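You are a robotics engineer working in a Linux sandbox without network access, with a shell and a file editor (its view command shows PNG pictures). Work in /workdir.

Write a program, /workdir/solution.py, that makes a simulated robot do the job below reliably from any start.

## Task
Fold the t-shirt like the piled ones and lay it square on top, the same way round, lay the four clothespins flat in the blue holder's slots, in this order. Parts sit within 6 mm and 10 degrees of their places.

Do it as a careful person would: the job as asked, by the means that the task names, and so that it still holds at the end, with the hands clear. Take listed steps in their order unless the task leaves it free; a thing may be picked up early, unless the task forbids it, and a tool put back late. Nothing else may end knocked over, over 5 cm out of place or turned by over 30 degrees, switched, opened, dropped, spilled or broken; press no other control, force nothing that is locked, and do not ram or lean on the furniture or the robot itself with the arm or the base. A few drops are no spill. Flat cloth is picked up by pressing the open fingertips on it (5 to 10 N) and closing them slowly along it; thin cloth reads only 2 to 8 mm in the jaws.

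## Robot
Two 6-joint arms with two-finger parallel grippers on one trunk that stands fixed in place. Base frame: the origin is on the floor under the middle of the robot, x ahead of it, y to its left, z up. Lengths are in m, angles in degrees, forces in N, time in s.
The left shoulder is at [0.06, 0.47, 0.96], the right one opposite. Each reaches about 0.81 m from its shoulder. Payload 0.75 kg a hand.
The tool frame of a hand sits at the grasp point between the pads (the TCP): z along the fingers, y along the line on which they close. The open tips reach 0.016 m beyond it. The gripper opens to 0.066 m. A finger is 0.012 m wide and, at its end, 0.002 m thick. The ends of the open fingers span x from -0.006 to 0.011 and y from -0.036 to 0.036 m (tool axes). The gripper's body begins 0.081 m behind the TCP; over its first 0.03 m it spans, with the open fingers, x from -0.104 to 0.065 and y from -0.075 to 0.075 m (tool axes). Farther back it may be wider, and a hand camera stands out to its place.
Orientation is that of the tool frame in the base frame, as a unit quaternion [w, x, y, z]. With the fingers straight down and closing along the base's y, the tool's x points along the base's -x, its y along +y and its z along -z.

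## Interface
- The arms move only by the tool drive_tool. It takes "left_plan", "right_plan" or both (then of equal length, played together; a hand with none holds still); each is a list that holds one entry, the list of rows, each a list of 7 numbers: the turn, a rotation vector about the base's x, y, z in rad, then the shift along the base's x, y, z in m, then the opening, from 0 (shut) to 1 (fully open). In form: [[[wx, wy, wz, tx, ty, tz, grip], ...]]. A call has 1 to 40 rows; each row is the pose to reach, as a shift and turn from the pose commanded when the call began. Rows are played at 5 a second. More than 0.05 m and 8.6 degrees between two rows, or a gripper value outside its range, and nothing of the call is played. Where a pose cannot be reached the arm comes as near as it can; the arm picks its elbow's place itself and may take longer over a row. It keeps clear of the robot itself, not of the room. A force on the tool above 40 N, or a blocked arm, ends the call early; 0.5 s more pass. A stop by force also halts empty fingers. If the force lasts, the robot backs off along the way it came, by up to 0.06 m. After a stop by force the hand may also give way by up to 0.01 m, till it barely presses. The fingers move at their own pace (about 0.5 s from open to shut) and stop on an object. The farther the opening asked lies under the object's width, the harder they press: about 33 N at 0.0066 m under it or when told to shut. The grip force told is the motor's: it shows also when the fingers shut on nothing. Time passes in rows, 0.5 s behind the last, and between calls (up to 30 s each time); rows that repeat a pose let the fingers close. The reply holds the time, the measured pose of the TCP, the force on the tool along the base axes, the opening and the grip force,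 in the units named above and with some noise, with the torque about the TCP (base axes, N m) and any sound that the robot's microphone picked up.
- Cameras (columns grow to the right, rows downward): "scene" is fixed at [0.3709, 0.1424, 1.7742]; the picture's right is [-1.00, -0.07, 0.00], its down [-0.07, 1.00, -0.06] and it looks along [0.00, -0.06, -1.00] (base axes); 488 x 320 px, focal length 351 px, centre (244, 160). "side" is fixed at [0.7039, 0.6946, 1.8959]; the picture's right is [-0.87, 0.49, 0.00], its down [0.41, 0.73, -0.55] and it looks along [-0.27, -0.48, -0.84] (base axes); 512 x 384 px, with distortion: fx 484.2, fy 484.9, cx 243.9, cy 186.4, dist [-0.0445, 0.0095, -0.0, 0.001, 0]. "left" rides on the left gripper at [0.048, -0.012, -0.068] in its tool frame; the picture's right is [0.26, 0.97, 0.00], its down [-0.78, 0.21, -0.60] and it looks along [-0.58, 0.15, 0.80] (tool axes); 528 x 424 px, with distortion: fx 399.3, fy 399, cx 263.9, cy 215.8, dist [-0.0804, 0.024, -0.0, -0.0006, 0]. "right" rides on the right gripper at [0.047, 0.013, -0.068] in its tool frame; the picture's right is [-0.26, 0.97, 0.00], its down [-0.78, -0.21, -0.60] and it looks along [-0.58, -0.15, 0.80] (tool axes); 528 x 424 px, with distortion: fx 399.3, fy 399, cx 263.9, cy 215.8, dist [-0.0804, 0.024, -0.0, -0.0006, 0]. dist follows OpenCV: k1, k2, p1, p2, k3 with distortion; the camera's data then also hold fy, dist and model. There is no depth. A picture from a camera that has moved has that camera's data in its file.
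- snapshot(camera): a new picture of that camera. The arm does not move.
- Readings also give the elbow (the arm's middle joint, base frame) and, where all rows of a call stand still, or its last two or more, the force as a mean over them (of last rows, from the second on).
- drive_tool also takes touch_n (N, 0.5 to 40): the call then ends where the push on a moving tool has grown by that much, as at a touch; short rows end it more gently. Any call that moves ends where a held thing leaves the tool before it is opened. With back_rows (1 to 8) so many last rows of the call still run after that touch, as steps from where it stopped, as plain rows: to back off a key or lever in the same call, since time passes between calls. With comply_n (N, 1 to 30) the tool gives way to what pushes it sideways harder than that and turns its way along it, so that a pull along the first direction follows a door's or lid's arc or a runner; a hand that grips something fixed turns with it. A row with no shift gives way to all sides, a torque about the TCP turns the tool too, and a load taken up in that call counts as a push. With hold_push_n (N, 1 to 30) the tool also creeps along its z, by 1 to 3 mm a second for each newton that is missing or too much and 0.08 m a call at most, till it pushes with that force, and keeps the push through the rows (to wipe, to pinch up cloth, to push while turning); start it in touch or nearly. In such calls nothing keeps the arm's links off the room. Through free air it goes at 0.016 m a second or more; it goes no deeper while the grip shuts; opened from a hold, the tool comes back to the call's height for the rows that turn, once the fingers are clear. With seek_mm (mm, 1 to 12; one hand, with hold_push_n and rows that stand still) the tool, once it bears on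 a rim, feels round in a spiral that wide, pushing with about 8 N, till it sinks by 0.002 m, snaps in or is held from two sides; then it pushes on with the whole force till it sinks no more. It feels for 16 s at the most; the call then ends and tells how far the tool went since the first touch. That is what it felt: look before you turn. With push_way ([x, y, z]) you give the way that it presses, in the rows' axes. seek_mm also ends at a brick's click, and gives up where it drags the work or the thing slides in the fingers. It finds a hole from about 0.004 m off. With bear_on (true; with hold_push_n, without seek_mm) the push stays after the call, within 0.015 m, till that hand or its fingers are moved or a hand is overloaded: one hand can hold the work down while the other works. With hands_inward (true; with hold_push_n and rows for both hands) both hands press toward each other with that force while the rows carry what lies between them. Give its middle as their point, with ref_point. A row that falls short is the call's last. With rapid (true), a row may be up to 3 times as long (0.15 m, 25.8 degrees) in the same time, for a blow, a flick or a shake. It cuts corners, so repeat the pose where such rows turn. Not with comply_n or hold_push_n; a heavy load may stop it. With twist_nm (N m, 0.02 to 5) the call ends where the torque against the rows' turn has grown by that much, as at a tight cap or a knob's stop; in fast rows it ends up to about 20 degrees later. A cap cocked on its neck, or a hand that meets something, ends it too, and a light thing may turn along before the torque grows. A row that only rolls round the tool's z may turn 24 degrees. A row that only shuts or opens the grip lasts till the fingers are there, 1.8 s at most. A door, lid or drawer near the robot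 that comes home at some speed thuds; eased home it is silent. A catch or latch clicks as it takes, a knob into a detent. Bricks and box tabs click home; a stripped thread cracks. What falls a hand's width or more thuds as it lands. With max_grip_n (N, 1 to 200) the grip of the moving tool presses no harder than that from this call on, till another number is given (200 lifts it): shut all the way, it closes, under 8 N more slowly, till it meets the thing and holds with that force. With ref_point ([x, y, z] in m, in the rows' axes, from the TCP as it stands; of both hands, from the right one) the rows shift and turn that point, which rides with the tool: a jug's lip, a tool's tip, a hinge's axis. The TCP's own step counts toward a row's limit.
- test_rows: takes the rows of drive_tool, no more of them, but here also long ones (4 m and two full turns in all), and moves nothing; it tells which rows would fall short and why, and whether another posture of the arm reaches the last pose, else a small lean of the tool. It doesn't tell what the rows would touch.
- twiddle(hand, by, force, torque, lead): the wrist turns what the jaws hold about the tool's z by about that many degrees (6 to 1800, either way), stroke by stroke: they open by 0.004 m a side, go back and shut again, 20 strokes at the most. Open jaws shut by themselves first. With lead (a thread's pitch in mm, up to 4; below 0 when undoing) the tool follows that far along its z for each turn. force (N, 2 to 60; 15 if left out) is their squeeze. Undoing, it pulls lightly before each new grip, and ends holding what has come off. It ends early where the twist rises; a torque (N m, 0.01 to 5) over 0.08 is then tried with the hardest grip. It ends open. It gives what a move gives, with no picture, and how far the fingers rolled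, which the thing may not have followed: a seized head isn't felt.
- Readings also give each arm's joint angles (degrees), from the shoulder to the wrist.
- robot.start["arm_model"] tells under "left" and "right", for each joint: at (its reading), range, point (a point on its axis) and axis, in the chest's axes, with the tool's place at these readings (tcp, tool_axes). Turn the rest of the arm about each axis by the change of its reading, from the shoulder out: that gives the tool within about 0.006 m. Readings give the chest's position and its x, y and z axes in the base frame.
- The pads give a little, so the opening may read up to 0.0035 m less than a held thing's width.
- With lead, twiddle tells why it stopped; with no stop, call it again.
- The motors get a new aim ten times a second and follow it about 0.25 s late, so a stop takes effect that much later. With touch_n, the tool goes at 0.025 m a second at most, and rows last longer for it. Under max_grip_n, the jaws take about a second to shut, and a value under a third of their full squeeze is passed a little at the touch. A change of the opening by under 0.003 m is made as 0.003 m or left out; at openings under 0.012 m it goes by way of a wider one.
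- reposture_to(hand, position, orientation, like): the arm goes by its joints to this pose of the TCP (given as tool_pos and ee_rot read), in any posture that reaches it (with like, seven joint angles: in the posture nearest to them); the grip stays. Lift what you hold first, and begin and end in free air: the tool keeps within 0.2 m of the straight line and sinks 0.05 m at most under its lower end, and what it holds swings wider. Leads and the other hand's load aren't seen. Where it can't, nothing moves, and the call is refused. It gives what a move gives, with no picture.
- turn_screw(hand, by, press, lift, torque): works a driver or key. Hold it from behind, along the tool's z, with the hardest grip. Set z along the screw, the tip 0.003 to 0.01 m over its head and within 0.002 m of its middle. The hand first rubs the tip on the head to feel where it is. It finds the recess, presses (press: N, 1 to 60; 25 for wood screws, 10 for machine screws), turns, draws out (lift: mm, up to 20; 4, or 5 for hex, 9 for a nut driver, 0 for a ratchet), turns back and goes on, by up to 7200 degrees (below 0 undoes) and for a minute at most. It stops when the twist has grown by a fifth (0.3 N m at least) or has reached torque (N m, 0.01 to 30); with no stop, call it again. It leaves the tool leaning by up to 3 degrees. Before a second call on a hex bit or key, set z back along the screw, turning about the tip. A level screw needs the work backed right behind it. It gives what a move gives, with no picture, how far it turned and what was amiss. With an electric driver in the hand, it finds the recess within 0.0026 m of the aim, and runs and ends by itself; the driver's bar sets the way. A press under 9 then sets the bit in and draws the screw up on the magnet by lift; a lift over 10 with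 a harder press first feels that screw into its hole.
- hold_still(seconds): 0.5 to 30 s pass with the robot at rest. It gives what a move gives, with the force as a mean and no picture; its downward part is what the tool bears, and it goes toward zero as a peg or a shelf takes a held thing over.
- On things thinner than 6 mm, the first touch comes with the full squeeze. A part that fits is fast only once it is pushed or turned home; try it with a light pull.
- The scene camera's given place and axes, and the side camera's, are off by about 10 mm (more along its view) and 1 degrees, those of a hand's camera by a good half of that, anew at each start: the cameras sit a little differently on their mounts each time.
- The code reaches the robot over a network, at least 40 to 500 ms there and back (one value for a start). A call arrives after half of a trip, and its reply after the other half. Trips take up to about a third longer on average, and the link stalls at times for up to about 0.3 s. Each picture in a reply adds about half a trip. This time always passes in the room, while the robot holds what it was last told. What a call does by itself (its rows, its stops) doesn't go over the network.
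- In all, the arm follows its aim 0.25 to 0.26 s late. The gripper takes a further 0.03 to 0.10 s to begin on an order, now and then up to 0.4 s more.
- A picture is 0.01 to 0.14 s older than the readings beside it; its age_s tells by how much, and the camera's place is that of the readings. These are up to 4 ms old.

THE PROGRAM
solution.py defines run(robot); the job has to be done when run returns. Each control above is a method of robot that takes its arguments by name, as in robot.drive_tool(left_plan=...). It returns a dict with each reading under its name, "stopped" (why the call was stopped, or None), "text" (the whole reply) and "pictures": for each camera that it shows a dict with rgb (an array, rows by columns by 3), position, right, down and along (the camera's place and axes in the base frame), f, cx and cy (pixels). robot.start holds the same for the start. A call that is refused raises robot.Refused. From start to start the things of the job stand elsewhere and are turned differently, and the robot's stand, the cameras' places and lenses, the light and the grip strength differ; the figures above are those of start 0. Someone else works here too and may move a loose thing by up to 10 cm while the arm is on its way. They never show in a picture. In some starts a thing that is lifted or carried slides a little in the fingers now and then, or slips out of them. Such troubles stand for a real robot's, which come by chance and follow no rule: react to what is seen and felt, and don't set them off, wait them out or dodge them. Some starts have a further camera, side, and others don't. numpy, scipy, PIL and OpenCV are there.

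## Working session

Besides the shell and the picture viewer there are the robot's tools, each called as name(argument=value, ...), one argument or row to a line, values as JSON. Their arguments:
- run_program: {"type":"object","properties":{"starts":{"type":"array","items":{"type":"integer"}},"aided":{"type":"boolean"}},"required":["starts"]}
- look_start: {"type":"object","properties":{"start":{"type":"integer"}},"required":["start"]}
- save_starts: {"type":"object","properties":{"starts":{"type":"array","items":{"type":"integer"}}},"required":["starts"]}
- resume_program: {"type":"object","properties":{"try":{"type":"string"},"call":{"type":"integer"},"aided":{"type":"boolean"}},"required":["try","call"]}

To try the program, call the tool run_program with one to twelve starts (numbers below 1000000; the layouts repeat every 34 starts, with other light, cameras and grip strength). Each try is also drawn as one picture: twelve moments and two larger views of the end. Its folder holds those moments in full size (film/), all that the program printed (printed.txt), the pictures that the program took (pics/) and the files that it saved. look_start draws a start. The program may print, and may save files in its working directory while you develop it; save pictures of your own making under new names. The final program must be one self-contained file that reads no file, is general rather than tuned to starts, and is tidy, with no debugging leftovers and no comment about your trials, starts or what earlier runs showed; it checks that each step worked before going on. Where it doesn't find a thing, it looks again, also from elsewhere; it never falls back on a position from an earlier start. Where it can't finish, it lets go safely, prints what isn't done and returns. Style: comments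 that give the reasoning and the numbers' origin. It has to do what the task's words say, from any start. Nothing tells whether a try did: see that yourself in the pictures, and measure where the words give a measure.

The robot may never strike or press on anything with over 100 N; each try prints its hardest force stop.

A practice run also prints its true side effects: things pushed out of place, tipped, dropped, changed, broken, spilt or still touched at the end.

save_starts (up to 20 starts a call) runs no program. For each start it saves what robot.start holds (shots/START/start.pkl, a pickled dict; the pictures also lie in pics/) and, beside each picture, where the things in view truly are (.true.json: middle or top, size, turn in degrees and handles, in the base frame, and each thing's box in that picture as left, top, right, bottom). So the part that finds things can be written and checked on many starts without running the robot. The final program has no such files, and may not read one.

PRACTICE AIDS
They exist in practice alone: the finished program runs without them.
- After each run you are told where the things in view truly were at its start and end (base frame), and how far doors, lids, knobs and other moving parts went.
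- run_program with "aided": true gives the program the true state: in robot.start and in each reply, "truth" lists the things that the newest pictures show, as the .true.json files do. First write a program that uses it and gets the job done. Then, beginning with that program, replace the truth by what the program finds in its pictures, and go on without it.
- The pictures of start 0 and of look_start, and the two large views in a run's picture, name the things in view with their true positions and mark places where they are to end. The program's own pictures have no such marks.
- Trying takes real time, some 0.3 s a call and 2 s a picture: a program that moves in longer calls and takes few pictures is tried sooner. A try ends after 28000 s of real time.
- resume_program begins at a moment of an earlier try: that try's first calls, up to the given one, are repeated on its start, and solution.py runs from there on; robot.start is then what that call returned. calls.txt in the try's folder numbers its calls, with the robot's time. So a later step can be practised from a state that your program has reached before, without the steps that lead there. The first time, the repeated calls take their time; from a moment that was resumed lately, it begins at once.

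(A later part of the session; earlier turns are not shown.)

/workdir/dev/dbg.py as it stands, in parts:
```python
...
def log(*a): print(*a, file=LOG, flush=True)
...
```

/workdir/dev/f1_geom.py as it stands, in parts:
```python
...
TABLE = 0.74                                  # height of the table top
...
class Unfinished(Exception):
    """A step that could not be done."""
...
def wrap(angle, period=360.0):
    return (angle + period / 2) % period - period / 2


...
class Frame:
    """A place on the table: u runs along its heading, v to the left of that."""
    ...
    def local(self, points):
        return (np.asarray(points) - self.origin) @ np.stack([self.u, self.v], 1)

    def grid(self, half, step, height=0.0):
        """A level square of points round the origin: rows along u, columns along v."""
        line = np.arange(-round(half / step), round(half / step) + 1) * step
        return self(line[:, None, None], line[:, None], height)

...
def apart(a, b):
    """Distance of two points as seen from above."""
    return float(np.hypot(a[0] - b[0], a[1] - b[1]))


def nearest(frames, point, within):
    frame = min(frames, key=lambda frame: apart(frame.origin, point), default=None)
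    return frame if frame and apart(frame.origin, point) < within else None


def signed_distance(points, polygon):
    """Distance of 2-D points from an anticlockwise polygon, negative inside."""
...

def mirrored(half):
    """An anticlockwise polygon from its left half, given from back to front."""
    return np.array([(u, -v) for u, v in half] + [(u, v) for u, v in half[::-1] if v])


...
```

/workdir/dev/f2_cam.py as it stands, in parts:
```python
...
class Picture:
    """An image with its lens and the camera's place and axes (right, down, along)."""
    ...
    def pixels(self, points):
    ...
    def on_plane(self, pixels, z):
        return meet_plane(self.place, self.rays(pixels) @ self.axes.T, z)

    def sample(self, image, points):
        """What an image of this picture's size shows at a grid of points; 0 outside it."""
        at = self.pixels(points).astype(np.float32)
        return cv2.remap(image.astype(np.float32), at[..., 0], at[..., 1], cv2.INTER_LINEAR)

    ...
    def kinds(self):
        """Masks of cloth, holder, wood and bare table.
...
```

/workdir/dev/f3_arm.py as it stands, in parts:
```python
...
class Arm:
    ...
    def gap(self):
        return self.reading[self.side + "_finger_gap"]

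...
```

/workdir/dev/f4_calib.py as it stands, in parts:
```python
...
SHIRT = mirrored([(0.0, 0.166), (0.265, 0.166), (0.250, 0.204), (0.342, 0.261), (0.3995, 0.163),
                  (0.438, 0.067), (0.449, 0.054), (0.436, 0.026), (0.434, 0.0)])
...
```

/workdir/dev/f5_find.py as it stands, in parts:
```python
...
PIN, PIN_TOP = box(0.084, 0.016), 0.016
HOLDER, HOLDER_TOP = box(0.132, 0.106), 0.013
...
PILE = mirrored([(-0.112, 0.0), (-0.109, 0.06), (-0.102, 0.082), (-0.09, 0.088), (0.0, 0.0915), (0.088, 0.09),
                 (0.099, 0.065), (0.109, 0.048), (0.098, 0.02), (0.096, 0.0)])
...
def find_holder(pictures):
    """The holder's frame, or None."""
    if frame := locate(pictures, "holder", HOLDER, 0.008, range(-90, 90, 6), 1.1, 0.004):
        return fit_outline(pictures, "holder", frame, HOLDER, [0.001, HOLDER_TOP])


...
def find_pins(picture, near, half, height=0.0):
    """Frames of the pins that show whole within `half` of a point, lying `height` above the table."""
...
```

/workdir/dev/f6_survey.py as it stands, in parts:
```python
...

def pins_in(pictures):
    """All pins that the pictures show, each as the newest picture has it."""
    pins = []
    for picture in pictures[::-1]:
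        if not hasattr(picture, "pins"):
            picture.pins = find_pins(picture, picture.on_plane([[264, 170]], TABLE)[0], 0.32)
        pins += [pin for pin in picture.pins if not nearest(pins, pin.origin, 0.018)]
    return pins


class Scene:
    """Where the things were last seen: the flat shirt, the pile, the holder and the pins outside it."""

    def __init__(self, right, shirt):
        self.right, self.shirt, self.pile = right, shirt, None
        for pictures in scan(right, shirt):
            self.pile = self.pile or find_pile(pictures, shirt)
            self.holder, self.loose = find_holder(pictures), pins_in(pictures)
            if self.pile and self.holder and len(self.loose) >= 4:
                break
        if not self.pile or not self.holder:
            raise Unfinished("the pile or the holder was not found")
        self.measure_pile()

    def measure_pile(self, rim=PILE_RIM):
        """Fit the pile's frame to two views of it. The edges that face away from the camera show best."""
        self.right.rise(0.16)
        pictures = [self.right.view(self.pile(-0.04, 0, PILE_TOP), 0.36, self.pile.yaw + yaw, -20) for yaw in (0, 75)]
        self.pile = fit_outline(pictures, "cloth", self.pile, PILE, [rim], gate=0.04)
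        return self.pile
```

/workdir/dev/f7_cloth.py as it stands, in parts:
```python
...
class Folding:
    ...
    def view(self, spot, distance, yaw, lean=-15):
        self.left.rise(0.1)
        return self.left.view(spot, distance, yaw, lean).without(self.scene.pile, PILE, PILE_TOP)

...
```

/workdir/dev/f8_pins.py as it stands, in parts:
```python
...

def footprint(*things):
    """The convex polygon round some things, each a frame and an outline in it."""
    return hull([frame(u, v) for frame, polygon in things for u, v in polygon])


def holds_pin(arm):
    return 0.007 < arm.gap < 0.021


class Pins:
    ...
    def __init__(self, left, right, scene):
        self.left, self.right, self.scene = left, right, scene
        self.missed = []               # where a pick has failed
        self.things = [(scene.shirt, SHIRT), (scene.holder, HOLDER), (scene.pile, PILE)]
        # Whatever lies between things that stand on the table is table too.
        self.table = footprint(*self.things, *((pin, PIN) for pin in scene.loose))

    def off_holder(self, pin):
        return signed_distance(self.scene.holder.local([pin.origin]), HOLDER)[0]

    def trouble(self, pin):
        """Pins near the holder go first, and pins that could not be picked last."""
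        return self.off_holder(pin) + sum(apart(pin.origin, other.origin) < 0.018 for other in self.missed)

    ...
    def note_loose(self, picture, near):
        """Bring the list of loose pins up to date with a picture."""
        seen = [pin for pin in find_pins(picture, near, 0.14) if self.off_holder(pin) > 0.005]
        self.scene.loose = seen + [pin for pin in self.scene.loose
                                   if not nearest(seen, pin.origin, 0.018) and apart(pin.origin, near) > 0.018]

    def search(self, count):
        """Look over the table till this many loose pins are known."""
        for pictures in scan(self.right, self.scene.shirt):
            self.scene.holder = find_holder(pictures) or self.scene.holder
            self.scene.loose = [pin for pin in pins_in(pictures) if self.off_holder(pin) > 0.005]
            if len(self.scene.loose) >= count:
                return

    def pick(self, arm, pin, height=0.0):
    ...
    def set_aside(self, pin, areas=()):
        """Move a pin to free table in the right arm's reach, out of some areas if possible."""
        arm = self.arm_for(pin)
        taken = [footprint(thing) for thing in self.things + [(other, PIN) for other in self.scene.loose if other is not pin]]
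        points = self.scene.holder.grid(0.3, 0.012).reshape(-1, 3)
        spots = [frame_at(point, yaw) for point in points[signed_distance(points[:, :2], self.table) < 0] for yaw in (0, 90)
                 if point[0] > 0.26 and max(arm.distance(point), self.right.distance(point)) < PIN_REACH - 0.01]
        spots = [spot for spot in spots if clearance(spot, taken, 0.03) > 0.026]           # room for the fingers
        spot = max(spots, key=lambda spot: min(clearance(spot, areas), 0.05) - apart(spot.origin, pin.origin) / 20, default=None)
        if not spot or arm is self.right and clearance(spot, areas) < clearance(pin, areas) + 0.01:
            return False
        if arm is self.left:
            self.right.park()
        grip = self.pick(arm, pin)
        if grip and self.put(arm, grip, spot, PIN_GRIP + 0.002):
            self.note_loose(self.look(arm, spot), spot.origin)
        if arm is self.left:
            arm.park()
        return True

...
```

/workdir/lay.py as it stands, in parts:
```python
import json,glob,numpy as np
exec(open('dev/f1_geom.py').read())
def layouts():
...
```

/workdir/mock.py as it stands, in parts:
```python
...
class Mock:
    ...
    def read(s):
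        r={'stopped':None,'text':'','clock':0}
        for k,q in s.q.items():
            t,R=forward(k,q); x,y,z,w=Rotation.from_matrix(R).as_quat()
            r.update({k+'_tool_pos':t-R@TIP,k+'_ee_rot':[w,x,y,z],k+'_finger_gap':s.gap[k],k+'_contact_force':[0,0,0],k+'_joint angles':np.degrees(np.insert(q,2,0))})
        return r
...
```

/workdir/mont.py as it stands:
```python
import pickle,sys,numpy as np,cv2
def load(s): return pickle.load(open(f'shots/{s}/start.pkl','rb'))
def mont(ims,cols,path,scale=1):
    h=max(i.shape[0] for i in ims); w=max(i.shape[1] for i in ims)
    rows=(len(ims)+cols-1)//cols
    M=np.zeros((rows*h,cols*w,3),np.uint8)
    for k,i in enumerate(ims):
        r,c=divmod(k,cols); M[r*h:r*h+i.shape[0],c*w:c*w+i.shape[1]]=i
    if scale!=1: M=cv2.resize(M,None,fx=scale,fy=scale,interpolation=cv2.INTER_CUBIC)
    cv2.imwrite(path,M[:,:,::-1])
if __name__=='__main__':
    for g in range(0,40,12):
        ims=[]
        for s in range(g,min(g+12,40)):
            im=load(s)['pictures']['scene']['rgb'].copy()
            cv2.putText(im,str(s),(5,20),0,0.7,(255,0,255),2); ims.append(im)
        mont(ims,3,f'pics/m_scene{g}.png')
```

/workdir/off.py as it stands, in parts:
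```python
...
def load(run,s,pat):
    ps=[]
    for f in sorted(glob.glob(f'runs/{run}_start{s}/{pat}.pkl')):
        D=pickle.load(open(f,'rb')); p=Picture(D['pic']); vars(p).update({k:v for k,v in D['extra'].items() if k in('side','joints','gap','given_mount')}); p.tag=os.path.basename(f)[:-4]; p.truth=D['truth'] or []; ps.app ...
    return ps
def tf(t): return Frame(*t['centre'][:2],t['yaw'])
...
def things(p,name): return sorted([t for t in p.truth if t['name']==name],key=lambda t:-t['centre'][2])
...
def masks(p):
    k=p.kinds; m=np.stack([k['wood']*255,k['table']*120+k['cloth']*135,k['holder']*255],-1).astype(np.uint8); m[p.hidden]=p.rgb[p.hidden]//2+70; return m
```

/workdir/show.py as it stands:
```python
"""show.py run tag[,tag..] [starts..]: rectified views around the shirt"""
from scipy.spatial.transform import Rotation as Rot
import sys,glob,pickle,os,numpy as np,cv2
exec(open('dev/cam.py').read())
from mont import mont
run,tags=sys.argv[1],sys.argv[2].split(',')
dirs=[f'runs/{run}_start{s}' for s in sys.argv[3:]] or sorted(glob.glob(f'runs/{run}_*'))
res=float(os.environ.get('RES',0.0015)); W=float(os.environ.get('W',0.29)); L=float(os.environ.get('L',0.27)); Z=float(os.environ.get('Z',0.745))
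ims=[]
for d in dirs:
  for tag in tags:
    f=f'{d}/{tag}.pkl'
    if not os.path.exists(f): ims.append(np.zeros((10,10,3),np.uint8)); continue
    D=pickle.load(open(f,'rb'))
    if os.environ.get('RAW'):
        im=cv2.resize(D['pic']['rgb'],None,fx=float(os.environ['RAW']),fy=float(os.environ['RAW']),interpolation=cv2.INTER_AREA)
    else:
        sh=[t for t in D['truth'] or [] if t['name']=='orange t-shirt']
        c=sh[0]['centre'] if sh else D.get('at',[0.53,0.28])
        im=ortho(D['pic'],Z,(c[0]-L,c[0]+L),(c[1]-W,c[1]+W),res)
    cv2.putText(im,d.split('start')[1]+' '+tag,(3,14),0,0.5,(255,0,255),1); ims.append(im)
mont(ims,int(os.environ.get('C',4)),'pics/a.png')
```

```bash
cd /workdir && cat moves.py | head -30; python3 - <<'EOF'
exec(open('off.py').read())
for tag in ['S3','K0','K1','K2','K3','K4','K5','K6','P7','P12']:
    D=pickle.load(open(f'runs/034_start15/{tag}.pkl','rb'))
    print(tag,[(np.round(t['centre'],3).tolist(),t['yaw'],t['tilt']) for t in D['truth'] if t['name']=='clothespin'])
EOF
C=4 RAW=0.8 python3 show.py 034 K2,K3,K4,K5,K6,P7,P12,S0 15; sed -n 55,100p runs/034_start15/calls.txt | cut -c1-160
```

```text
"""moves.py run.. : jumps of holder / pile / pins between successive saved pictures"""
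import sys,glob,pickle,os,re,numpy as np
for run in sys.argv[1:]:
  for d in sorted(glob.glob(f'runs/{run}_*')):
    tags=re.findall(r'  pic (\S+)',open(d+'/log.txt').read()); last={}; out=[]; known=[]
    for t in tags:
        if not os.path.exists(f'{d}/{t}.pkl'): continue
        T=pickle.load(open(f'{d}/{t}.pkl','rb'))['truth'] or []
        for x in T:
            if 'centre' not in x: continue
            c=np.array(x['centre']); n=x['name'][:6]+('U' if x['name'].startswith('folded') and c[2]>.76 else '')
            if n in('blue h','foldedU','folded'):
                if n in last and np.linalg.norm(c-last[n])>.006 and t[0] not in 'MEB': out.append(f"{t}:{n}{((c-last[n])[:2]*1000).round().astype(int).tolist()}")
                last[n]=c
            if n=='clothe' and abs(c[2]-.748)<.002:
                if not any(np.linalg.norm(c-k)<.008 for k in known):
                    known.append(c)
                    if len(known)>4: out.append(f"{t}:pin{c[:2].round(2).tolist()}")
    L=open(d+'/log.txt').read(); k=L.split('== K')[1].split('==')[0] if '== K' in L else ''
    print(d[5:],'parked',k.count('pick'),'failed',len(re.findall(r'pick .*None',L)),*out)
S3 [([0.342, 0.063, 0.748], 102.0, 0), ([0.394, -0.045, 0.748], 105.0, 0), ([0.437, -0.048, 0.748], 88.0, 0), ([0.527, 0.018, 0.748], -104.0, 0)]
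K0 [([0.342, 0.063, 0.748], 102.0, 0), ([0.394, -0.045, 0.748], 105.0, 0), ([0.437, -0.048, 0.748], 88.0, 0), ([0.527, 0.018, 0.748], -104.0, 0)]
K1 [([0.342, 0.063, 0.748], 102.0, 0), ([0.394, -0.045, 0.748], 105.0, 0), ([0.437, -0.048, 0.748], 88.0, 0), ([0.353, -0.063, 0.748], -89.0, 0)]
K2 [([0.342, 0.063, 0.748], 102.0, 0), ([0.394, -0.045, 0.748], 105.0, 0), ([0.437, -0.048, 0.748], 88.0, 0), ([0.353, -0.063, 0.748], -89.0, 0)]
K3 [([0.225, -0.028, 0.054], 0.0, 0), ([0.394, -0.045, 0.748], 105.0, 0), ([0.437, -0.048, 0.748], 88.0, 0), ([0.353, -0.063, 0.748], -89.0, 0)]
K4 [([0.225, -0.028, 0.054], 0.0, 0), ([0.394, -0.045, 0.748], 105.0, 0), ([0.437, -0.048, 0.748], 88.0, 0), ([0.353, -0.063, 0.748], -89.0, 0)]
K5 [([0.225, -0.028, 0.054], 0.0, 0), ([0.394, -0.045, 0.748], 105.0, 0), ([0.437, -0.048, 0.748], 88.0, 0), ([0.353, -0.063, 0.748], -89.0, 0)]
K6 [([0.225, -0.028, 0.054], 0.0, 0), ([0.394, -0.045, 0.748], 105.0, 0), ([0.316, -0.072, 0.748], 90.0, 0), ([0.353, -0.063, 0.748], -89.0, 0)]
P7 [([0.225, -0.028, 0.054], 0.0, 0), ([0.436, -0.219, 0.754], -11.0, 0), ([0.442, -0.187, 0.754], -10.0, 0), ([0.429, -0.25, 0.754], 170.0, 0)]
P12 [([0.225, -0.028, 0.054], 0.0, 0), ([0.436, -0.219, 0.754], -11.0, 0), ([0.442, -0.187, 0.754], -10.0, 0), ([0.429, -0.25, 0.754], 170.0, 0)]
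55 107.5 s drive_tool
56 108.9 s drive_tool
57 110.1 s drive_tool
58 111.7 s drive_tool
59 112.0 s snapshot
60 113.4 s drive_tool
61 118.4 s drive_tool
62 123.9 s drive_tool
63 124.2 s snapshot
64 126.1 s drive_tool
65 127.1 s drive_tool
66 128.1 s drive_tool
67 129.1 s drive_tool
68 130.1 s drive_tool
69 132.1 s drive_tool
70 133.3 s drive_tool
71 137.7 s drive_tool
72 138.7 s drive_tool
73 139.7 s drive_tool
74 140.6 s drive_tool
75 141.8 s drive_tool
76 142.8 s drive_tool
77 144.2 s drive_tool
78 145.6 s drive_tool
79 146.8 s drive_tool
80 148.4 s drive_tool
81 148.7 s snapshot
82 151.3 s drive_tool
83 151.6 s snapshot
84 157.4 s drive_tool
85 157.7 s snapshot
86 160.1 s drive_tool
87 161.1 s drive_tool
88 162.1 s drive_tool
89 163.1 s drive_tool
90 164.1 s drive_tool
91 166.1 s drive_tool
92 167.2 s drive_tool
93 168.2 s drive_tool
94 169.8 s drive_tool
95 171.0 s drive_tool
96 172.0 s drive_tool
97 173.0 s drive_tool
98 174.0 s drive_tool
99 175.0 s drive_tool
100 176.4 s drive_tool
```

View /workdir/pics/a.png

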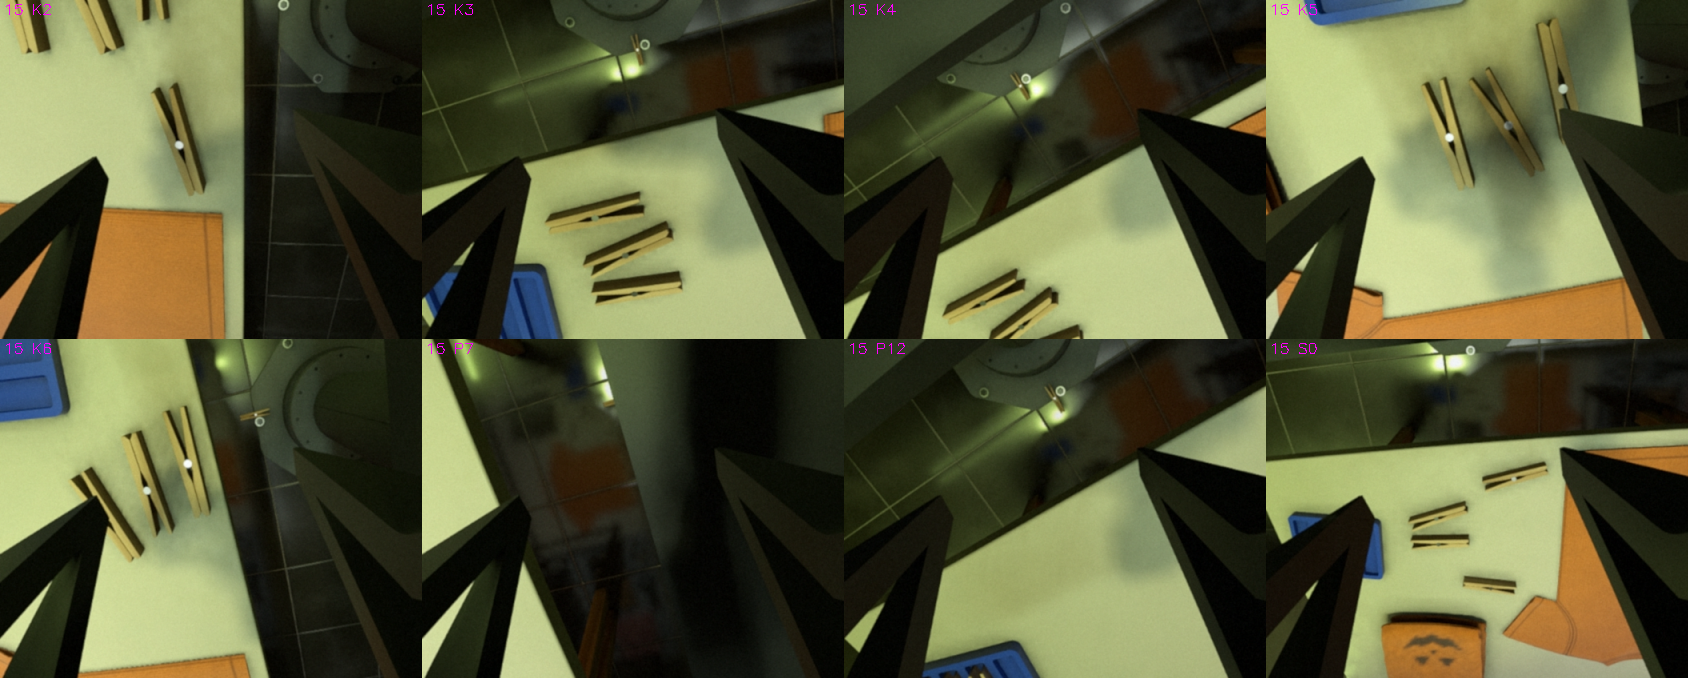

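```bash
cd /workdir && cat > falsepins.py <<'EOF'
exec(open('off.py').read())
def get(f):
    D=pickle.load(open(f,'rb')); p=Picture(D['pic']); p.hidden=D['extra']['hidden']; p.truth=D['truth'] or []; p.tag=os.path.basename(f)[:-4]; return p
rows=[]
for d in sys.argv[1:]:
    for f in sorted(glob.glob(d+'/[SKP][0-9]*.pkl')):
        p=get(f)
        true=[tf(t) for t in things(p,'clothespin') if t['centre'][2]>.7]
        g=cv2.GaussianBlur(p.rgb[...,1].astype(np.float32),(0,0),1)
        for pin in find_pins(p,p.on_plane([[264,170]],TABLE)[0],0.32):
            pts=pin.grid(0.07,0.003); sd=signed_distance(pin.local(pts.reshape(-1,3)),PIN).reshape(pts.shape[:2]); ring=(sd>0.006)&(sd<0.025)
            tab=p.sample(p.kinds['table'],pts)>.5; hol=p.sample(p.kinds['holder'],pts)>.5; vis=p.sample(~p.hidden,pts)>.5; G=p.sample(g,pts)
            ok=nearest(true,pin.origin,0.02) is not None
            if hol[ring].mean()>.3: continue
            rows.append((ok,d[5:],p.tag,pin.origin[:2].round(3).tolist(),round(float(tab[ring].sum()/max(vis[ring].sum(),1)),2),int(np.median(G[ring&tab])) if (ring&tab).any() else 0,int(np.percentile(g[p.kinds['table']],75))))
pickle.dump(rows,open(f'/tmp/fp{os.getpid()}.pkl','wb'))
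for r in rows:
    if not r[0]: print(*r)
T=np.array([r[4:] for r in rows if r[0]]); print(len(T),'true; pct 0,1,5,50',np.percentile(T,[0,1,5,50],axis=0).T.tolist(), np.percentile(T[:,1]/T[:,2],[0,1,5,50]).tolist())
EOF
(python3 falsepins.py runs/034_start1* runs/034_start0 & python3 falsepins.py runs/034_start[2-5]*; wait) 2>&1 | cut -c1-200
```

```text
False 034_start26 K8 [0.235, 0.054] 0.7 156 186
False 034_start27 S2 [0.239, -0.01] 0.7 138 166
False 034_start4 P1 [0.31, -0.235] 0.79 82 172
204 true; pct 0,1,5,50 [[0.47, 0.52, 0.6615000000000001, 0.99], [91.0, 92.12, 104.15, 158.0], [143.0, 143.03, 160.6, 192.0]] [0.47767857142857145, 0.5082651477101502, 0.537844611528822, 0.833752093802
False 034_start15 P11 [0.26, -0.02] 0.51 138 200
False 034_start15 P20 [0.671, -0.322] 0.49 170 194
False 034_start15 P20 [0.614, -0.017] 0.27 152 194
False 034_start15 P31 [0.674, -0.323] 0.46 167 190
False 034_start15 P31 [0.615, -0.018] 0.27 140 190
False 034_start15 P36 [0.24, 0.057] 0.45 58 219
False 034_start15 P36 [0.215, 0.087] 0.39 61 219
False 034_start15 P47 [0.672, -0.323] 0.42 156 176
False 034_start15 P50 [0.249, 0.06] 0.3 103 194
False 034_start15 P53 [0.252, 0.062] 0.45 85 208
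False 034_start15 P62 [0.672, -0.322] 0.43 161 183
False 034_start15 P65 [0.255, 0.071] 0.33 88 197
False 034_start15 S0 [0.247, 0.057] 0.39 73 197
False 034_start15 S0 [0.216, 0.093] 0.34 62 197
144 true; pct 0,1,5,50 [[0.6, 0.6344, 0.7815000000000001, 1.0], [78.0, 84.43, 96.0, 143.5], [126.0, 135.59, 146.0, 172.0]] [0.5316455696202531, 0.549675, 0.607974358974359, 0.8237092731829574]
```

```bash
cd /workdir && cat > showfalse.py <<'EOF'
exec(open('off.py').read())
ims=[]
for a in sys.argv[1:]:
    d,tag=a.split(':'); r,s=d.split('_')
    D=pickle.load(open(f'runs/{r}_start{s}/{tag}.pkl','rb')); p=Picture(D['pic']); p.hidden=D['extra']['hidden']; p.truth=D['truth'] or []
    im=np.ascontiguousarray(p.rgb.copy()); m=masks(p)
    for pin in find_pins(p,p.on_plane([[264,170]],TABLE)[0],0.32):
        for x in (im,m): cv2.polylines(x,[p.pixels(np.array([pin(u,v,.008) for u,v in PIN*1.3])).astype(np.int32)],True,(255,0,255),1)
    cv2.putText(im,a,(3,14),0,.5,(255,0,255)); ims.append(cv2.resize(np.vstack([im,m]),None,fx=.62,fy=.62,interpolation=cv2.INTER_AREA))
while len(ims)%6: ims.append(ims[0]*0)
cv2.imwrite('pics/a.png',np.vstack([np.hstack(ims[i:i+6]) for i in range(0,len(ims),6)])[...,::-1])
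EOF
python3 showfalse.py 034_26:K8 034_27:S2 034_4:P1 034_15:S0 034_15:P11 034_15:P20
```

```text
(no output)
```

View /workdir/pics/a.png

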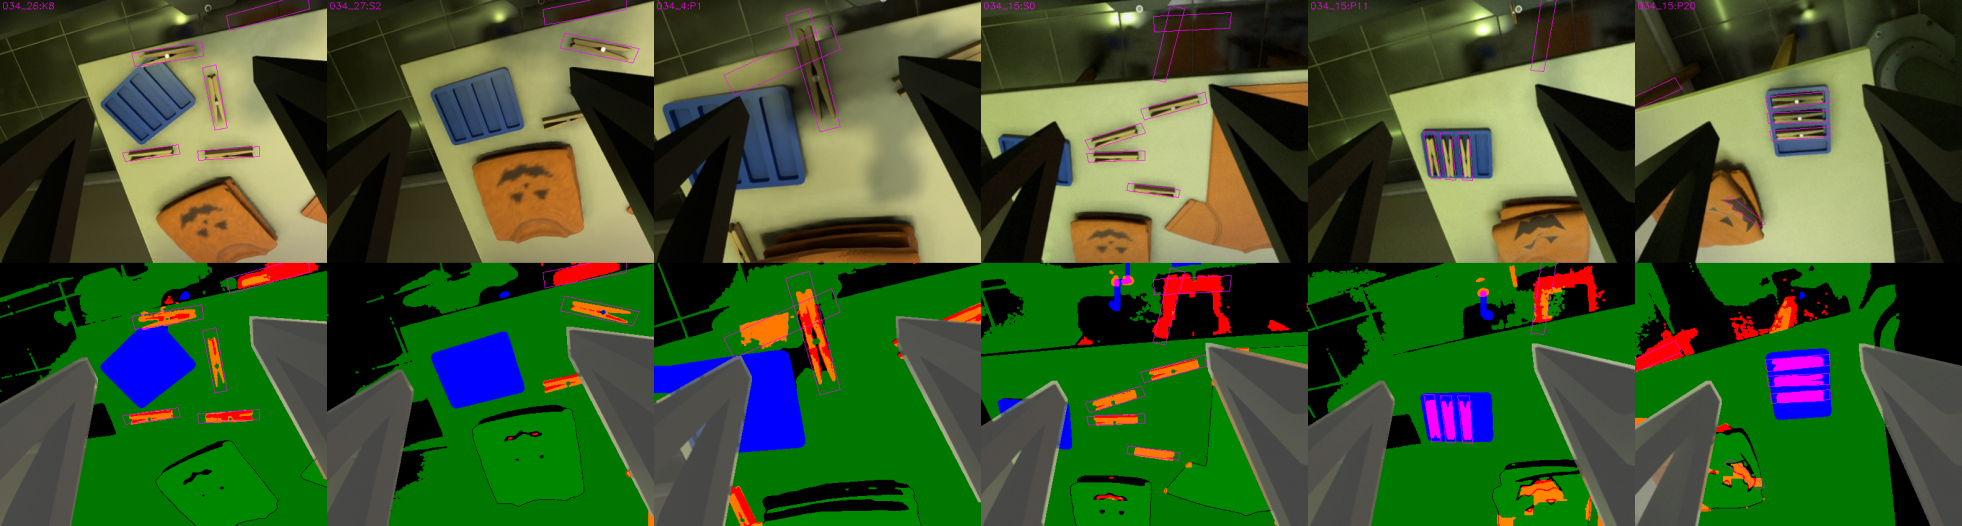

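```bash
cd /workdir && python3 - <<'EOF'
p='dev/f6_survey.py'; s=open(p).read()
old=s[s.index('def pins_in'):s.index('class Scene')]
new='''def pins_in(pictures):
    """All pins that the pictures show, each as the newest picture has it, and those of them that are sure.

    What only looks like a pin, such as the shirt's reflection in the floor, shifts from view to view.
    """
    pins = []
    for picture in pictures[::-1]:
        if not hasattr(picture, "pins"):
            picture.pins = find_pins(picture, picture.on_plane([[264, 170]], TABLE)[0], 0.32)
        pins += [pin for pin in picture.pins if not nearest(pins, pin.origin, 0.018)]
    return pins, [pin for pin in pins if sum(bool(nearest(p.pins, pin.origin, 0.012)) for p in pictures) > 1]


'''
s=s.replace(old,new)
s=s.replace('''            self.holder, self.loose = find_holder(pictures), pins_in(pictures)
            if self.pile and self.holder and len(self.loose) >= 4:
                break
        if not self.pile or not self.holder:
            raise Unfinished("the pile or the holder was not found")
        self.measure_pile()
''','''            self.holder, (self.loose, sure) = find_holder(pictures), pins_in(pictures)
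            if self.pile and self.holder and len(sure) >= 4:
                self.loose = sure
                break
        if not self.pile or not self.holder:
            raise Unfinished("the pile or the holder was not found")
        self.measure_pile()
        # Whatever lies between things that stand on the table is table too.
        self.table = footprint((shirt, SHIRT), (self.holder, HOLDER), (self.pile, PILE), *((pin, PIN) for pin in sure))
''')
open(p,'w').write(s)
p='dev/f8_pins.py'; s=open(p).read()
fp=s[s.index('def footprint'):s.index('def holds_pin')]
s=s.replace(fp,'')
s=s.replace('''        self.things = [(scene.shirt, SHIRT), (scene.holder, HOLDER), (scene.pile, PILE)]
        # Whatever lies between things that stand on the table is table too.
        self.table = footprint(*self.things, *((pin, PIN) for pin in scene.loose))
''','''        self.things = [(scene.shirt, SHIRT), (scene.holder, HOLDER), (scene.pile, PILE)]
''')
s=s.replace("signed_distance(points[:, :2], self.table)","signed_distance(points[:, :2], self.scene.table)")
s=s.replace('''    def trouble(self''','''    def on_table(self, pins):
        """Those of some pins that lie neither on the holder nor, as a part of the print may seem to, on the pile."""
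        return [pin for pin in pins
                if self.off_holder(pin) > 0.005 and signed_distance(self.scene.pile.local([pin.origin]), PILE)[0] > -0.01]

    def trouble(self''')
s=s.replace("seen = [pin for pin in find_pins(picture, near, 0.14) if self.off_holder(pin) > 0.005]","seen = self.on_table(find_pins(picture, near, 0.14))")
s=s.replace('''            self.scene.loose = [pin for pin in pins_in(pictures) if self.off_holder(pin) > 0.005]
            if len(self.scene.loose) >= count:
                return
''','''            self.scene.loose, sure = map(self.on_table, pins_in(pictures))
            if len(sure) >= count:
                self.scene.loose = sure
                return
''')
open(p,'w').write(s)
p='dev/f1_geom.py'; s=open(p).read()
s=s.replace('def mirrored(half):',fp+'def mirrored(half):')
open(p,'w').write(s)
EOF
cat > /tmp/sure.py <<'EOF'
exec(open('off.py').read())
def get(f):
    D=pickle.load(open(f,'rb')); p=Picture(D['pic']); p.hidden=D['extra']['hidden']; p.truth=D['truth'] or []; return p
for d in sorted(glob.glob('runs/034_*')):
    ps=[get(f) for f in sorted(glob.glob(d+'/S[0-9]*.pkl'))]
    true=[]
    for p in ps: true+=[tf(t) for t in things(p,'clothespin') if not nearest(true,t['centre'],.01)]
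    out=[]
    for n in range(1,len(ps)+1):
        a,b=pins_in(ps[:n]); out.append((len(a),len(b),sum(nearest(true,x.origin,.015) is None for x in b)))
    print(d,out,[max([round(apart(q.origin,t.origin)*1000) for p in ps if (q:=nearest(p.pins,t.origin,.03))],default=-1) for t in true])
EOF
python3 /tmp/sure.py
```

```text
runs/034_start0 [(4, 0, 0), (4, 0, 0), (4, 3, 0), (4, 3, 0), (4, 4, 0)] [2, 3, 2, 2]
runs/034_start1 [(4, 0, 0), (4, 0, 0), (4, 3, 0), (4, 3, 0), (4, 3, 0)] [2, 2, 2, 2]
runs/034_start10 [(3, 0, 0), (3, 0, 0), (4, 2, 0), (4, 2, 0), (4, 3, 0)] [3, 3, 3, 4]
runs/034_start11 [(4, 0, 0), (4, 0, 0), (4, 4, 0), (4, 4, 0), (4, 4, 0)] [2, 2, 3, 2]
runs/034_start13 [(4, 0, 0), (4, 0, 0), (4, 2, 0), (4, 2, 0), (4, 3, 0)] [1, 1, 1, 0]
runs/034_start15 [(6, 0, 0), (6, 1, 0), (6, 1, 0), (6, 2, 0)] [3, 4, 4, 5]
runs/034_start26 [(4, 0, 0), (4, 0, 0), (4, 1, 0)] [5, 4, 6, 6]
runs/034_start27 [(4, 0, 0), (4, 0, 0), (5, 1, 0), (5, 1, 0), (5, 3, 0)] [2, 3, 5, 3]
runs/034_start31 [(4, 0, 0), (4, 2, 0), (4, 3, 0), (4, 3, 0)] [1, 2, 1, 2]
runs/034_start32 [(4, 0, 0), (4, 1, 0), (4, 2, 0), (4, 2, 0), (4, 2, 0)] [2, 1, 2, 5]
runs/034_start4 [(2, 0, 0), (2, 0, 0), (4, 1, 0), (4, 1, 0), (4, 2, 0)] [5, 5, 5, 6]
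runs/034_start5 [(4, 0, 0), (4, 0, 0), (4, 1, 0)] [5, 5, 4, 4]
```

```bash
cd /workdir && python3 - <<'EOF'
import pickle
D=pickle.load(open('runs/034_start27/Yhung.pkl','rb'))
print([t for t in D['truth'] if t['name']=='orange t-shirt'])
EOF
for s in 27 15 10 5 0; do echo == $s; sed -n '/== T/,/== E/p' runs/034_start$s/log.txt | grep -v "  pic\|SHORT\|==" | cut -c1-120; done; C=6 RAW=0.6 python3 show.py 034 Yhung,Ylaid 27 15 5
```

```text
[{'name': 'orange t-shirt', 'centre': [0.394, -0.132, 0.931], 'corners': [[0.372, -0.034, 0.992], [0.39, -0.237, 1.011], [0.429, -0.222, 0.876], [0.421, -0.048, 0.847]], 'top_z': 1.033, 'own_corners': [[0.373, -0.081, 1.0], [0.386, -0.201, 1.01], [0.369, -0.077, 0.954], [0.397, -0.185, 0.952]], 'lies_open': 0.09, 'neck': [0.375, -0.129, 0.995]}]
== 27
  fit (4.0, -2.9, 1.5) [222. 189.] 0.61 [0.459 0.151] 9.7
  fit (-18.7, -14.7, -29.1) [224. 193.] 0.59 [0.478 0.165] 137.9
  fit (-8.1, -2.6, 0.9) [225. 190.] 0.59 [0.465 0.155] 167.9
  fit (-0.1, 1.4, 0.0) [221. 183.] 0.84 [ 0.546 -0.14 ] 1.6
  fit (9.2, -1.9, -1.4) [221. 183.] 0.72 [ 0.544 -0.113] 0.2
  fit (1.1, -0.2, -0.2) [449. 188.] 0.3 [0.366 0.177] 167.7
   length 213
pinch True t=452.7 l tip=[66.7 -2.6 10.8] z=[ 0.12 -0.6  -0.79] q=[  17.   35.  113.   74.   36. -145.] F=[-4.9  1.   7.
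pinch True t=452.7 r tip=[59.9  3.8 10.8] z=[ 0.35  0.5  -0.79] q=[60. 56. 65. -9. 21. -5.] F=[-4.6 -4.4  7.1] gap=0.009
>> Yhung [(-171, 33, 260), (-158, -87, 270), (-175, 37, 214), (-147, -71, 212), (-169, -15, 255)] 0.09 293
hung t=459.7 l tip=[-160.6   67.8  260.1] z=[ 0.03 -0.57 -0.82] q=[ 51.  31.  60.  23.  62. -42.] F=[-0.7 -2.1 -2.2] gap
hung t=459.7 r tip=[-155.6  -85.3  260.8] z=[-0.02  0.57 -0.82] q=[ 25.   3. 102.  36.  65. -80.] F=[5.  3.3 0.5] gap=0.
>> Ylaid [(8, 41, 77), (25, -76, 83), (-13, 45, 59), (-12, -64, 58), (8, -6, 74)] 0.19 108
laid t=464.7 l tip=[16.3 74.8 76.7] z=[ 0.25 -0.63 -0.73] q=[ 40.  62.  43.  31.  42. -61.] F=[ 0.7 -1.3  2.4] gap=0.006
laid t=464.7 r tip=[ 25.7 -73.7  74.5] z=[-0.03  0.58 -0.82] q=[ 17.  48.  65.  39.  62. -93.] F=[-7.2  0.2  0.1] gap=0.
   out 14
== 15
  fit (8.0, 5.3, 3.1) [219. 192.] 0.66 [0.451 0.169] 13.5
  fit (-4.5, -8.8, 3.1) [229. 189.] 0.68 [0.463 0.162] 170.1
  fit (0.7, 0.0, 0.4) [221. 183.] 0.81 [ 0.704 -0.092] -5.5
  fit (-2.1, -1.5, -2.6) [221. 183.] 0.98 [ 0.564 -0.059] -8.1
  fit (3.1, -1.6, -1.4) [449. 189.] 0.34 [0.362 0.181] 168.7
   length 217
pinch True t=496.5 l tip=[67.7 -3.7  8.4] z=[ 0.13 -0.6  -0.79] q=[  17.   34.  116.   74.   34. -148.] F=[-4.8  1.   9.
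pinch True t=496.5 r tip=[61.   6.6  9.7] z=[ 0.35  0.52 -0.78] q=[ 61.  58.  63. -10.  23.  -8.] F=[-4.3 -5.   7.1] gap
>> Yhung [(-169, 63, 259), (-158, -75, 273), (-173, 49, 190), (-140, -58, 201), (-171, -4, 252)] 0.09 293
hung t=503.8 l tip=[-162.3   73.9  255.9] z=[-0.06 -0.57 -0.82] q=[ 41.  25.  72.  29.  65. -63.] F=[-0.1 -2.2 -1.4] gap
hung t=503.8 r tip=[-156.4  -85.9  259.6] z=[ 0.05  0.57 -0.82] q=[ 36.  11.  92.  27.  59. -60.] F=[ 4.4  5.1 -0.8] gap
>> Ylaid [(16, 67, 77), (25, -67, 83), (-30, 52, 55), (-16, -56, 51), (11, 1, 70)] 0.19 106
laid t=509.6 l tip=[21.9 80.3 74.9] z=[ 0.22 -0.62 -0.75] q=[ 34.  61.  43.  32.  45. -75.] F=[ 1.3 -2.9  0.8] gap=0.004
laid t=509.6 r tip=[ 29.1 -77.3  74. ] z=[ 0.05  0.57 -0.82] q=[ 24.  54.  56.  32.  60. -75.] F=[-7.3 -2.8  1.9] gap=0.
   out 7
== 10
  fit (4.3, 3.5, 1.1) [223. 186.] 0.68 [0.45  0.169] 11.2
  fit (3.5, -2.3, 4.3) [231. 187.] 0.7 [0.454 0.158] 171.3
  fit (0.0, 0.5, 0.1) [221. 183.] 0.82 [ 0.586 -0.189] 17.0
  fit (2.2, 3.6, -0.1) [221. 183.] 0.84 [ 0.541 -0.137] 16.9
  fit (1.8, -2.4, -0.1) [449. 192.] 0.33 [0.353 0.175] 171.2
   length 217
pinch True t=408.9 l tip=[69.5 -4.4 14.2] z=[ 0.16 -0.61 -0.78] q=[  19.   32.  120.   80.   32. -147.] F=[-3.8  1.1 10.
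pinch True t=408.9 r tip=[65.9  5.8 12. ] z=[ 0.33  0.53 -0.78] q=[ 60.  56.  66.  -5.  17. -21.] F=[-3.3 -3.   7.8] gap
>> Yhung [(-175, 68, 256), (-168, -56, 283), (-172, 40, 201), (-143, -59, 197), (-168, -8, 249)] 0.08 291
hung t=417.1 l tip=[-159.    69.4  257.6] z=[ 0.18 -0.54 -0.82] q=[62. 41. 44.  5. 60. -9.] F=[-3.   4.7 -2.5] gap=0.006
hung t=417.1 r tip=[-156.5  -78.2  259.9] z=[-0.19  0.54 -0.82] q=[  15.   10.   94.   33.   80. -106.] F=[-1.   4.8 -1.
>> Ylaid [(6, 70, 77), (12, -49, 94), (-19, 46, 60), (-14, -48, 56), (10, -3, 69)] 0.2 108
laid t=422.5 l tip=[22.7 74.  79.1] z=[ 0.26 -0.58 -0.77] q=[ 45.  62.  41.  18.  41. -34.] F=[ 1.3 -4.6  2. ] gap=0.006
laid t=422.5 r tip=[ 27.7 -71.6  75.1] z=[-0.19  0.54 -0.82] q=[  16.   60.   43.   33.   79. -104.] F=[-8.4  0.3  2.2] 
   out 7
== 5
  fit (5.9, -2.2, 3.1) [230. 185.] 0.59 [0.455 0.172] 10.9
  fit (-5.7, -0.8, 3.8) [240. 183.] 0.6 [0.462 0.154] 170.8
  fit (-0.5, 1.0, -0.0) [221. 183.] 0.99 [ 0.582 -0.188] -5.6
  fit (0.9, 2.9, 2.3) [221. 183.] 0.98 [ 0.51  -0.119] -3.3
  fit (6.9, -1.4, -1.8) [449. 186.] 0.31 [0.357 0.173] 169.0
   length 227
pinch True t=503.2 l tip=[66.2 -3.1  9.3] z=[ 0.13 -0.61 -0.78] q=[  19.   32.  120.   82.   29. -147.] F=[-4.4 -0.4  8.
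pinch True t=503.2 r tip=[63.1  4.4 13.5] z=[ 0.35  0.52 -0.78] q=[ 58.  55.  68.  -1.  20. -10.] F=[-3.9 -3.5  8.1] gap
>> Yhung [(-151, 32, 274), (-153, -57, 268), (-164, 58, 209), (-139, -52, 204), (-167, 2, 253)] 0.09 282
hung t=511.0 l tip=[-157.7   73.2  258.9] z=[-0.01 -0.57 -0.82] q=[ 53.  25.  70.  25.  54. -42.] F=[ 1.8 -5.2 -1.1] gap
hung t=511.0 r tip=[-158.1  -79.7  259. ] z=[ 0.02  0.57 -0.82] q=[ 28.  -3. 110.  38.  59. -70.] F=[4.3 3.7 0.7] gap=0.
>> Ylaid [(40, 37, 90), (42, -51, 85), (11, 62, 55), (6, -43, 50), (25, 5, 70)] 0.2 97
laid t=517.6 l tip=[32.3 72.2 74.3] z=[ 0.16 -0.63 -0.76] q=[ 41.  62.  42.  32.  42. -60.] F=[ 0.1 -1.9  1.9] gap=0.006
laid t=517.6 r tip=[ 38.  -73.5  76. ] z=[ 0.01  0.57 -0.82] q=[ 17.  43.  76.  43.  56. -89.] F=[-5.8  1.2  1.1] gap=0.
   out 5
== 0
  fit (5.4, -4.4, 2.8) [225. 186.] 0.55 [0.447 0.189] 11.5
  fit (-4.8, -0.5, 3.5) [235. 184.] 0.58 [0.461 0.176] 170.5
  fit (0.4, -0.2, -0.1) [221. 183.] 0.8 [ 0.678 -0.059] 31.6
  fit (-1.9, 0.8, 0.2) [221. 183.] 0.82 [ 0.611 -0.088] 31.8
  fit (5.8, -1.8, -3.2) [449. 183.] 0.35 [0.357 0.195] 167.4
   length 223
pinch True t=408.6 l tip=[67.  -2.7 12. ] z=[ 0.12 -0.61 -0.79] q=[  16.   34.  113.   68.   41. -146.] F=[-4.3  0.6 11.
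pinch True t=408.6 r tip=[62.3  4.6 12.8] z=[ 0.36  0.51 -0.79] q=[ 62.  58.  61. -11.  21.  -1.] F=[-3.9 -5.2  7.7] gap
>> Yhung [(-170, 32, 276), (-154, -48, 268), (-172, 57, 210), (-147, -43, 201), (-167, -3, 256)] 0.08 290
hung t=416.4 l tip=[-159.    67.5  256. ] z=[ 0.4  -0.58 -0.71] q=[57. 45. 40. -3. 54. -1.] F=[ 2.5 -2.3 -2.8] gap=0.006
hung t=416.4 r tip=[-155.4  -79.4  258.7] z=[-0.32  0.48 -0.82] q=[  14.   40.   45.   34.  103. -102.] F=[6.6 5.7 1.7] 
>> Ylaid [(17, 36, 95), (40, -42, 82), (2, 60, 59), (5, -37, 50), (24, 3, 72)] 0.21 109
laid t=422.6 l tip=[29.7 74.7 77.1] z=[ 0.45 -0.53 -0.71] q=[ 40.  63.  42.  12.  37. -26.] F=[-6.1  3.4  0.9] gap=0.006
laid t=422.6 r tip=[ 35.1 -72.8  76.4] z=[ 0.33  0.56 -0.76] q=[  22.   61.   43.   32.   45. -105.] F=[-11.8  -1.5   2.
   out 12
```

```bash
cd /workdir && cat > hung.py <<'EOF'
exec(open('off.py').read())
import re
rows=[]
for d in sys.argv[1:]:
    if not os.path.exists(d+'/E0.pkl'): continue
    def T(tag): return pickle.load(open(f'{d}/{tag}.pkl','rb'))['truth'] or []
    def sh(tag): return [t for t in T(tag) if t['name']=='orange t-shirt']
    pl=sorted([t for t in T('E0') if t['name']=='folded orange t-shirt'],key=lambda t:-t['centre'][2])
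    if not sh('Yhung') or not pl or not sh('Y0'): continue
    F=Frame(*pl[0]['centre'][:2],wrap(pl[0]['yaw']+90))
    def quad(tag,F,by):
        C=np.array(sh(tag)[0]['corners']); c=np.c_[F.local(C),C[:,2]-TABLE]*1000
        o=np.argsort(c[:,by]); a,b=c[o[:2]],c[o[2:]]
        return a[np.argsort(-a[:,1])],b[np.argsort(-b[:,1])]
    near,far=quad('E0',F,0); bot,top=quad('Yhung',F,2)
    L=open(d+'/log.txt').read(); Y=L.split('== Y')[1]
    m=re.search(r'\[([-\d. ]+)\] ([-\d.]+)\n',Y); S=Frame(*map(float,m.group(1).split()),float(m.group(2))+180)
    shd,fold=quad('Y0',S,0)
    tips=[np.array(x.split(),float) for x in re.findall(r'(?:pinch True|hung) t=\S+ . tip=\[([^\]]*)\]',Y)[-4:]]
    gaps=[float(x)*1000 for x in re.findall(r'pinch True.*gap=([\d.]+)',Y)[-2:]]
    length=int(re.search(r'length (\d+)',Y).group(1))
    row=[length,*shd[:,0],*fold[:,0],tips[0][0],tips[1][0],*gaps,*bot[:,2],*bot[:,0],*bot[:,1],tips[2][0],tips[3][0],*near[:,0],*near[:,1],*far[:,0]]; rows.append(row)
    fmt='len %3.0f sh(%3.0f %3.0f) fold(%3.0f %3.0f) pin(%2.0f %2.0f) gap(%4.1f %4.1f) botz(%3.0f %3.0f) botu(%4.0f %4.0f) botv(%3.0f %4.0f) hands(%4.0f %4.0f) | near u(%4.0f %4.0f) v(%3.0f %4.0f) far(%3.0f %3.0f)'
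    print('%12s'%d[5:],fmt%tuple(row))
print('%12s'%'mean',fmt%tuple(np.mean(rows,0))); print('%12s'%'sd',fmt%tuple(np.std(rows,0))); np.save('/tmp/hung.npy',rows)
EOF
python3 hung.py runs/034_* runs/032_start{6,16,27,11}
```

```text
  034_start0 len 223 sh( 10   3) fold(204 196) pin(67 62) gap( 7.0  5.9) botz(115 127) botu(-171 -138) botv(101  100) hands(-159 -155) | near u( -99  -98) v(107  -80) far(102  82)
  034_start1 len 217 sh(  4  11) fold(196 212) pin(69 58) gap( 7.4  7.4) botz(127 104) botu(-143 -107) botv( 81  -97) hands(-164 -153) | near u(-128 -112) v( 91  -96) far( 83  91)
 034_start10 len 217 sh(  8   5) fold(190 197) pin(70 66) gap( 6.8  7.9) botz(180 125) botu(-179 -111) botv( 70  -98) hands(-159 -156) | near u(-111  -88) v( 86 -103) far( 87  94)
 034_start11 len 217 sh( -1   6) fold(186 210) pin(68 66) gap( 8.7  7.7) botz(129 129) botu(-137 -110) botv( 95  -81) hands(-161 -159) | near u( -94  -98) v(106  -84) far(116  89)
 034_start13 len 220 sh( 12  10) fold(195 208) pin(67 62) gap( 8.2  7.9) botz(121 149) botu(-121 -111) botv( 91  -71) hands(-160 -157) | near u( -96  -98) v(108  -82) far(121  82)
 034_start15 len 217 sh(  2   8) fold(185 208) pin(68 61) gap( 4.4  7.0) botz(165 113) botu(-136  -94) botv( 87  -96) hands(-162 -156) | near u(-112  -82) v( 80 -105) far(121 104)
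 034_start26 len 222 sh(  3  10) fold(208 199) pin(68 61) gap( 8.5  8.5) botz(106 111) botu(-126 -121) botv( 80  -98) hands(-164 -154) | near u( -91  -80) v( 87 -102) far(103 122)
 034_start27 len 213 sh(  4   6) fold(206 183) pin(67 60) gap( 7.3  9.5) botz(107 136) botu(-120 -112) botv( 69 -105) hands(-161 -156) | near u(-120  -81) v( 70 -113) far( 91 102)
 034_start31 len 210 sh( -6   7) fold(198 188) pin(66 62) gap( 6.5  5.0) botz(119 123) botu(-112 -107) botv( 81 -101) hands(-163 -157) | near u(-103 -103) v( 88 -101) far( 99 111)
 034_start32 len 213 sh(  6   9) fold(200 190) pin(68 56) gap( 8.0  8.0) botz(132 119) botu(-118 -114) botv( 92  -81) hands(-166 -153) | near u(-105 -102) v(103  -84) far(105  82)
  034_start4 len 216 sh( -1   1) fold(202 198) pin(67 61) gap( 7.0  8.4) botz(112 106) botu(-119 -110) botv( 75  -99) hands(-162 -156) | near u(-109 -111) v( 88  -99) far( 92  95)
  034_start5 len 227 sh(  8   4) fold(207 209) pin(66 63) gap( 7.6  8.3) botz(122  95) botu(-122 -133) botv( 97  -94) hands(-158 -158) | near u( -98  -90) v( 92  -96) far(102  83)
  032_start6 len 219 sh(  8  13) fold(199 211) pin(69 62) gap( 8.5  7.5) botz(110 113) botu(-140 -127) botv( 90  -93) hands(-179 -169) | near u(-116 -123) v(105  -85) far( 82  83)
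 032_start16 len 225 sh( 15   8) fold(214 206) pin(69 60) gap( 7.6  9.0) botz( 95 105) botu(-140 -127) botv( 80 -102) hands(-174 -166) | near u(-113 -114) v( 92  -97) far( 87  88)
 032_start27 len 241 sh( 12   7) fold(221 209) pin(67 60) gap( 7.0  4.3) botz( 61 106) botu( -91 -209) botv(102   79) hands(-174 -168) | near u(-118 -140) v(119  -38) far( 83  88)
 032_start11 len 228 sh( -3  -2) fold(216 201) pin(68 63) gap( 6.5  7.1) botz(127 115) botu(-153 -105) botv( 81  -75) hands(-173 -169) | near u(-125  -94) v( 86  -91) far( 79  73)
        mean len 220 sh(  5   7) fold(202 202) pin(68 61) gap( 7.3  7.5) botz(120 117) botu(-133 -121) botv( 86  -70) hands(-165 -159) | near u(-109 -101) v( 94  -91) far( 97  92)
          sd len   7 sh(  6   4) fold( 10   9) pin( 1  2) gap( 1.0  1.3) botz( 26  13) botu(  21   25) botv( 10   61) hands(   6    6) | near u(  11   16) v( 12   16) far( 13  12)
```

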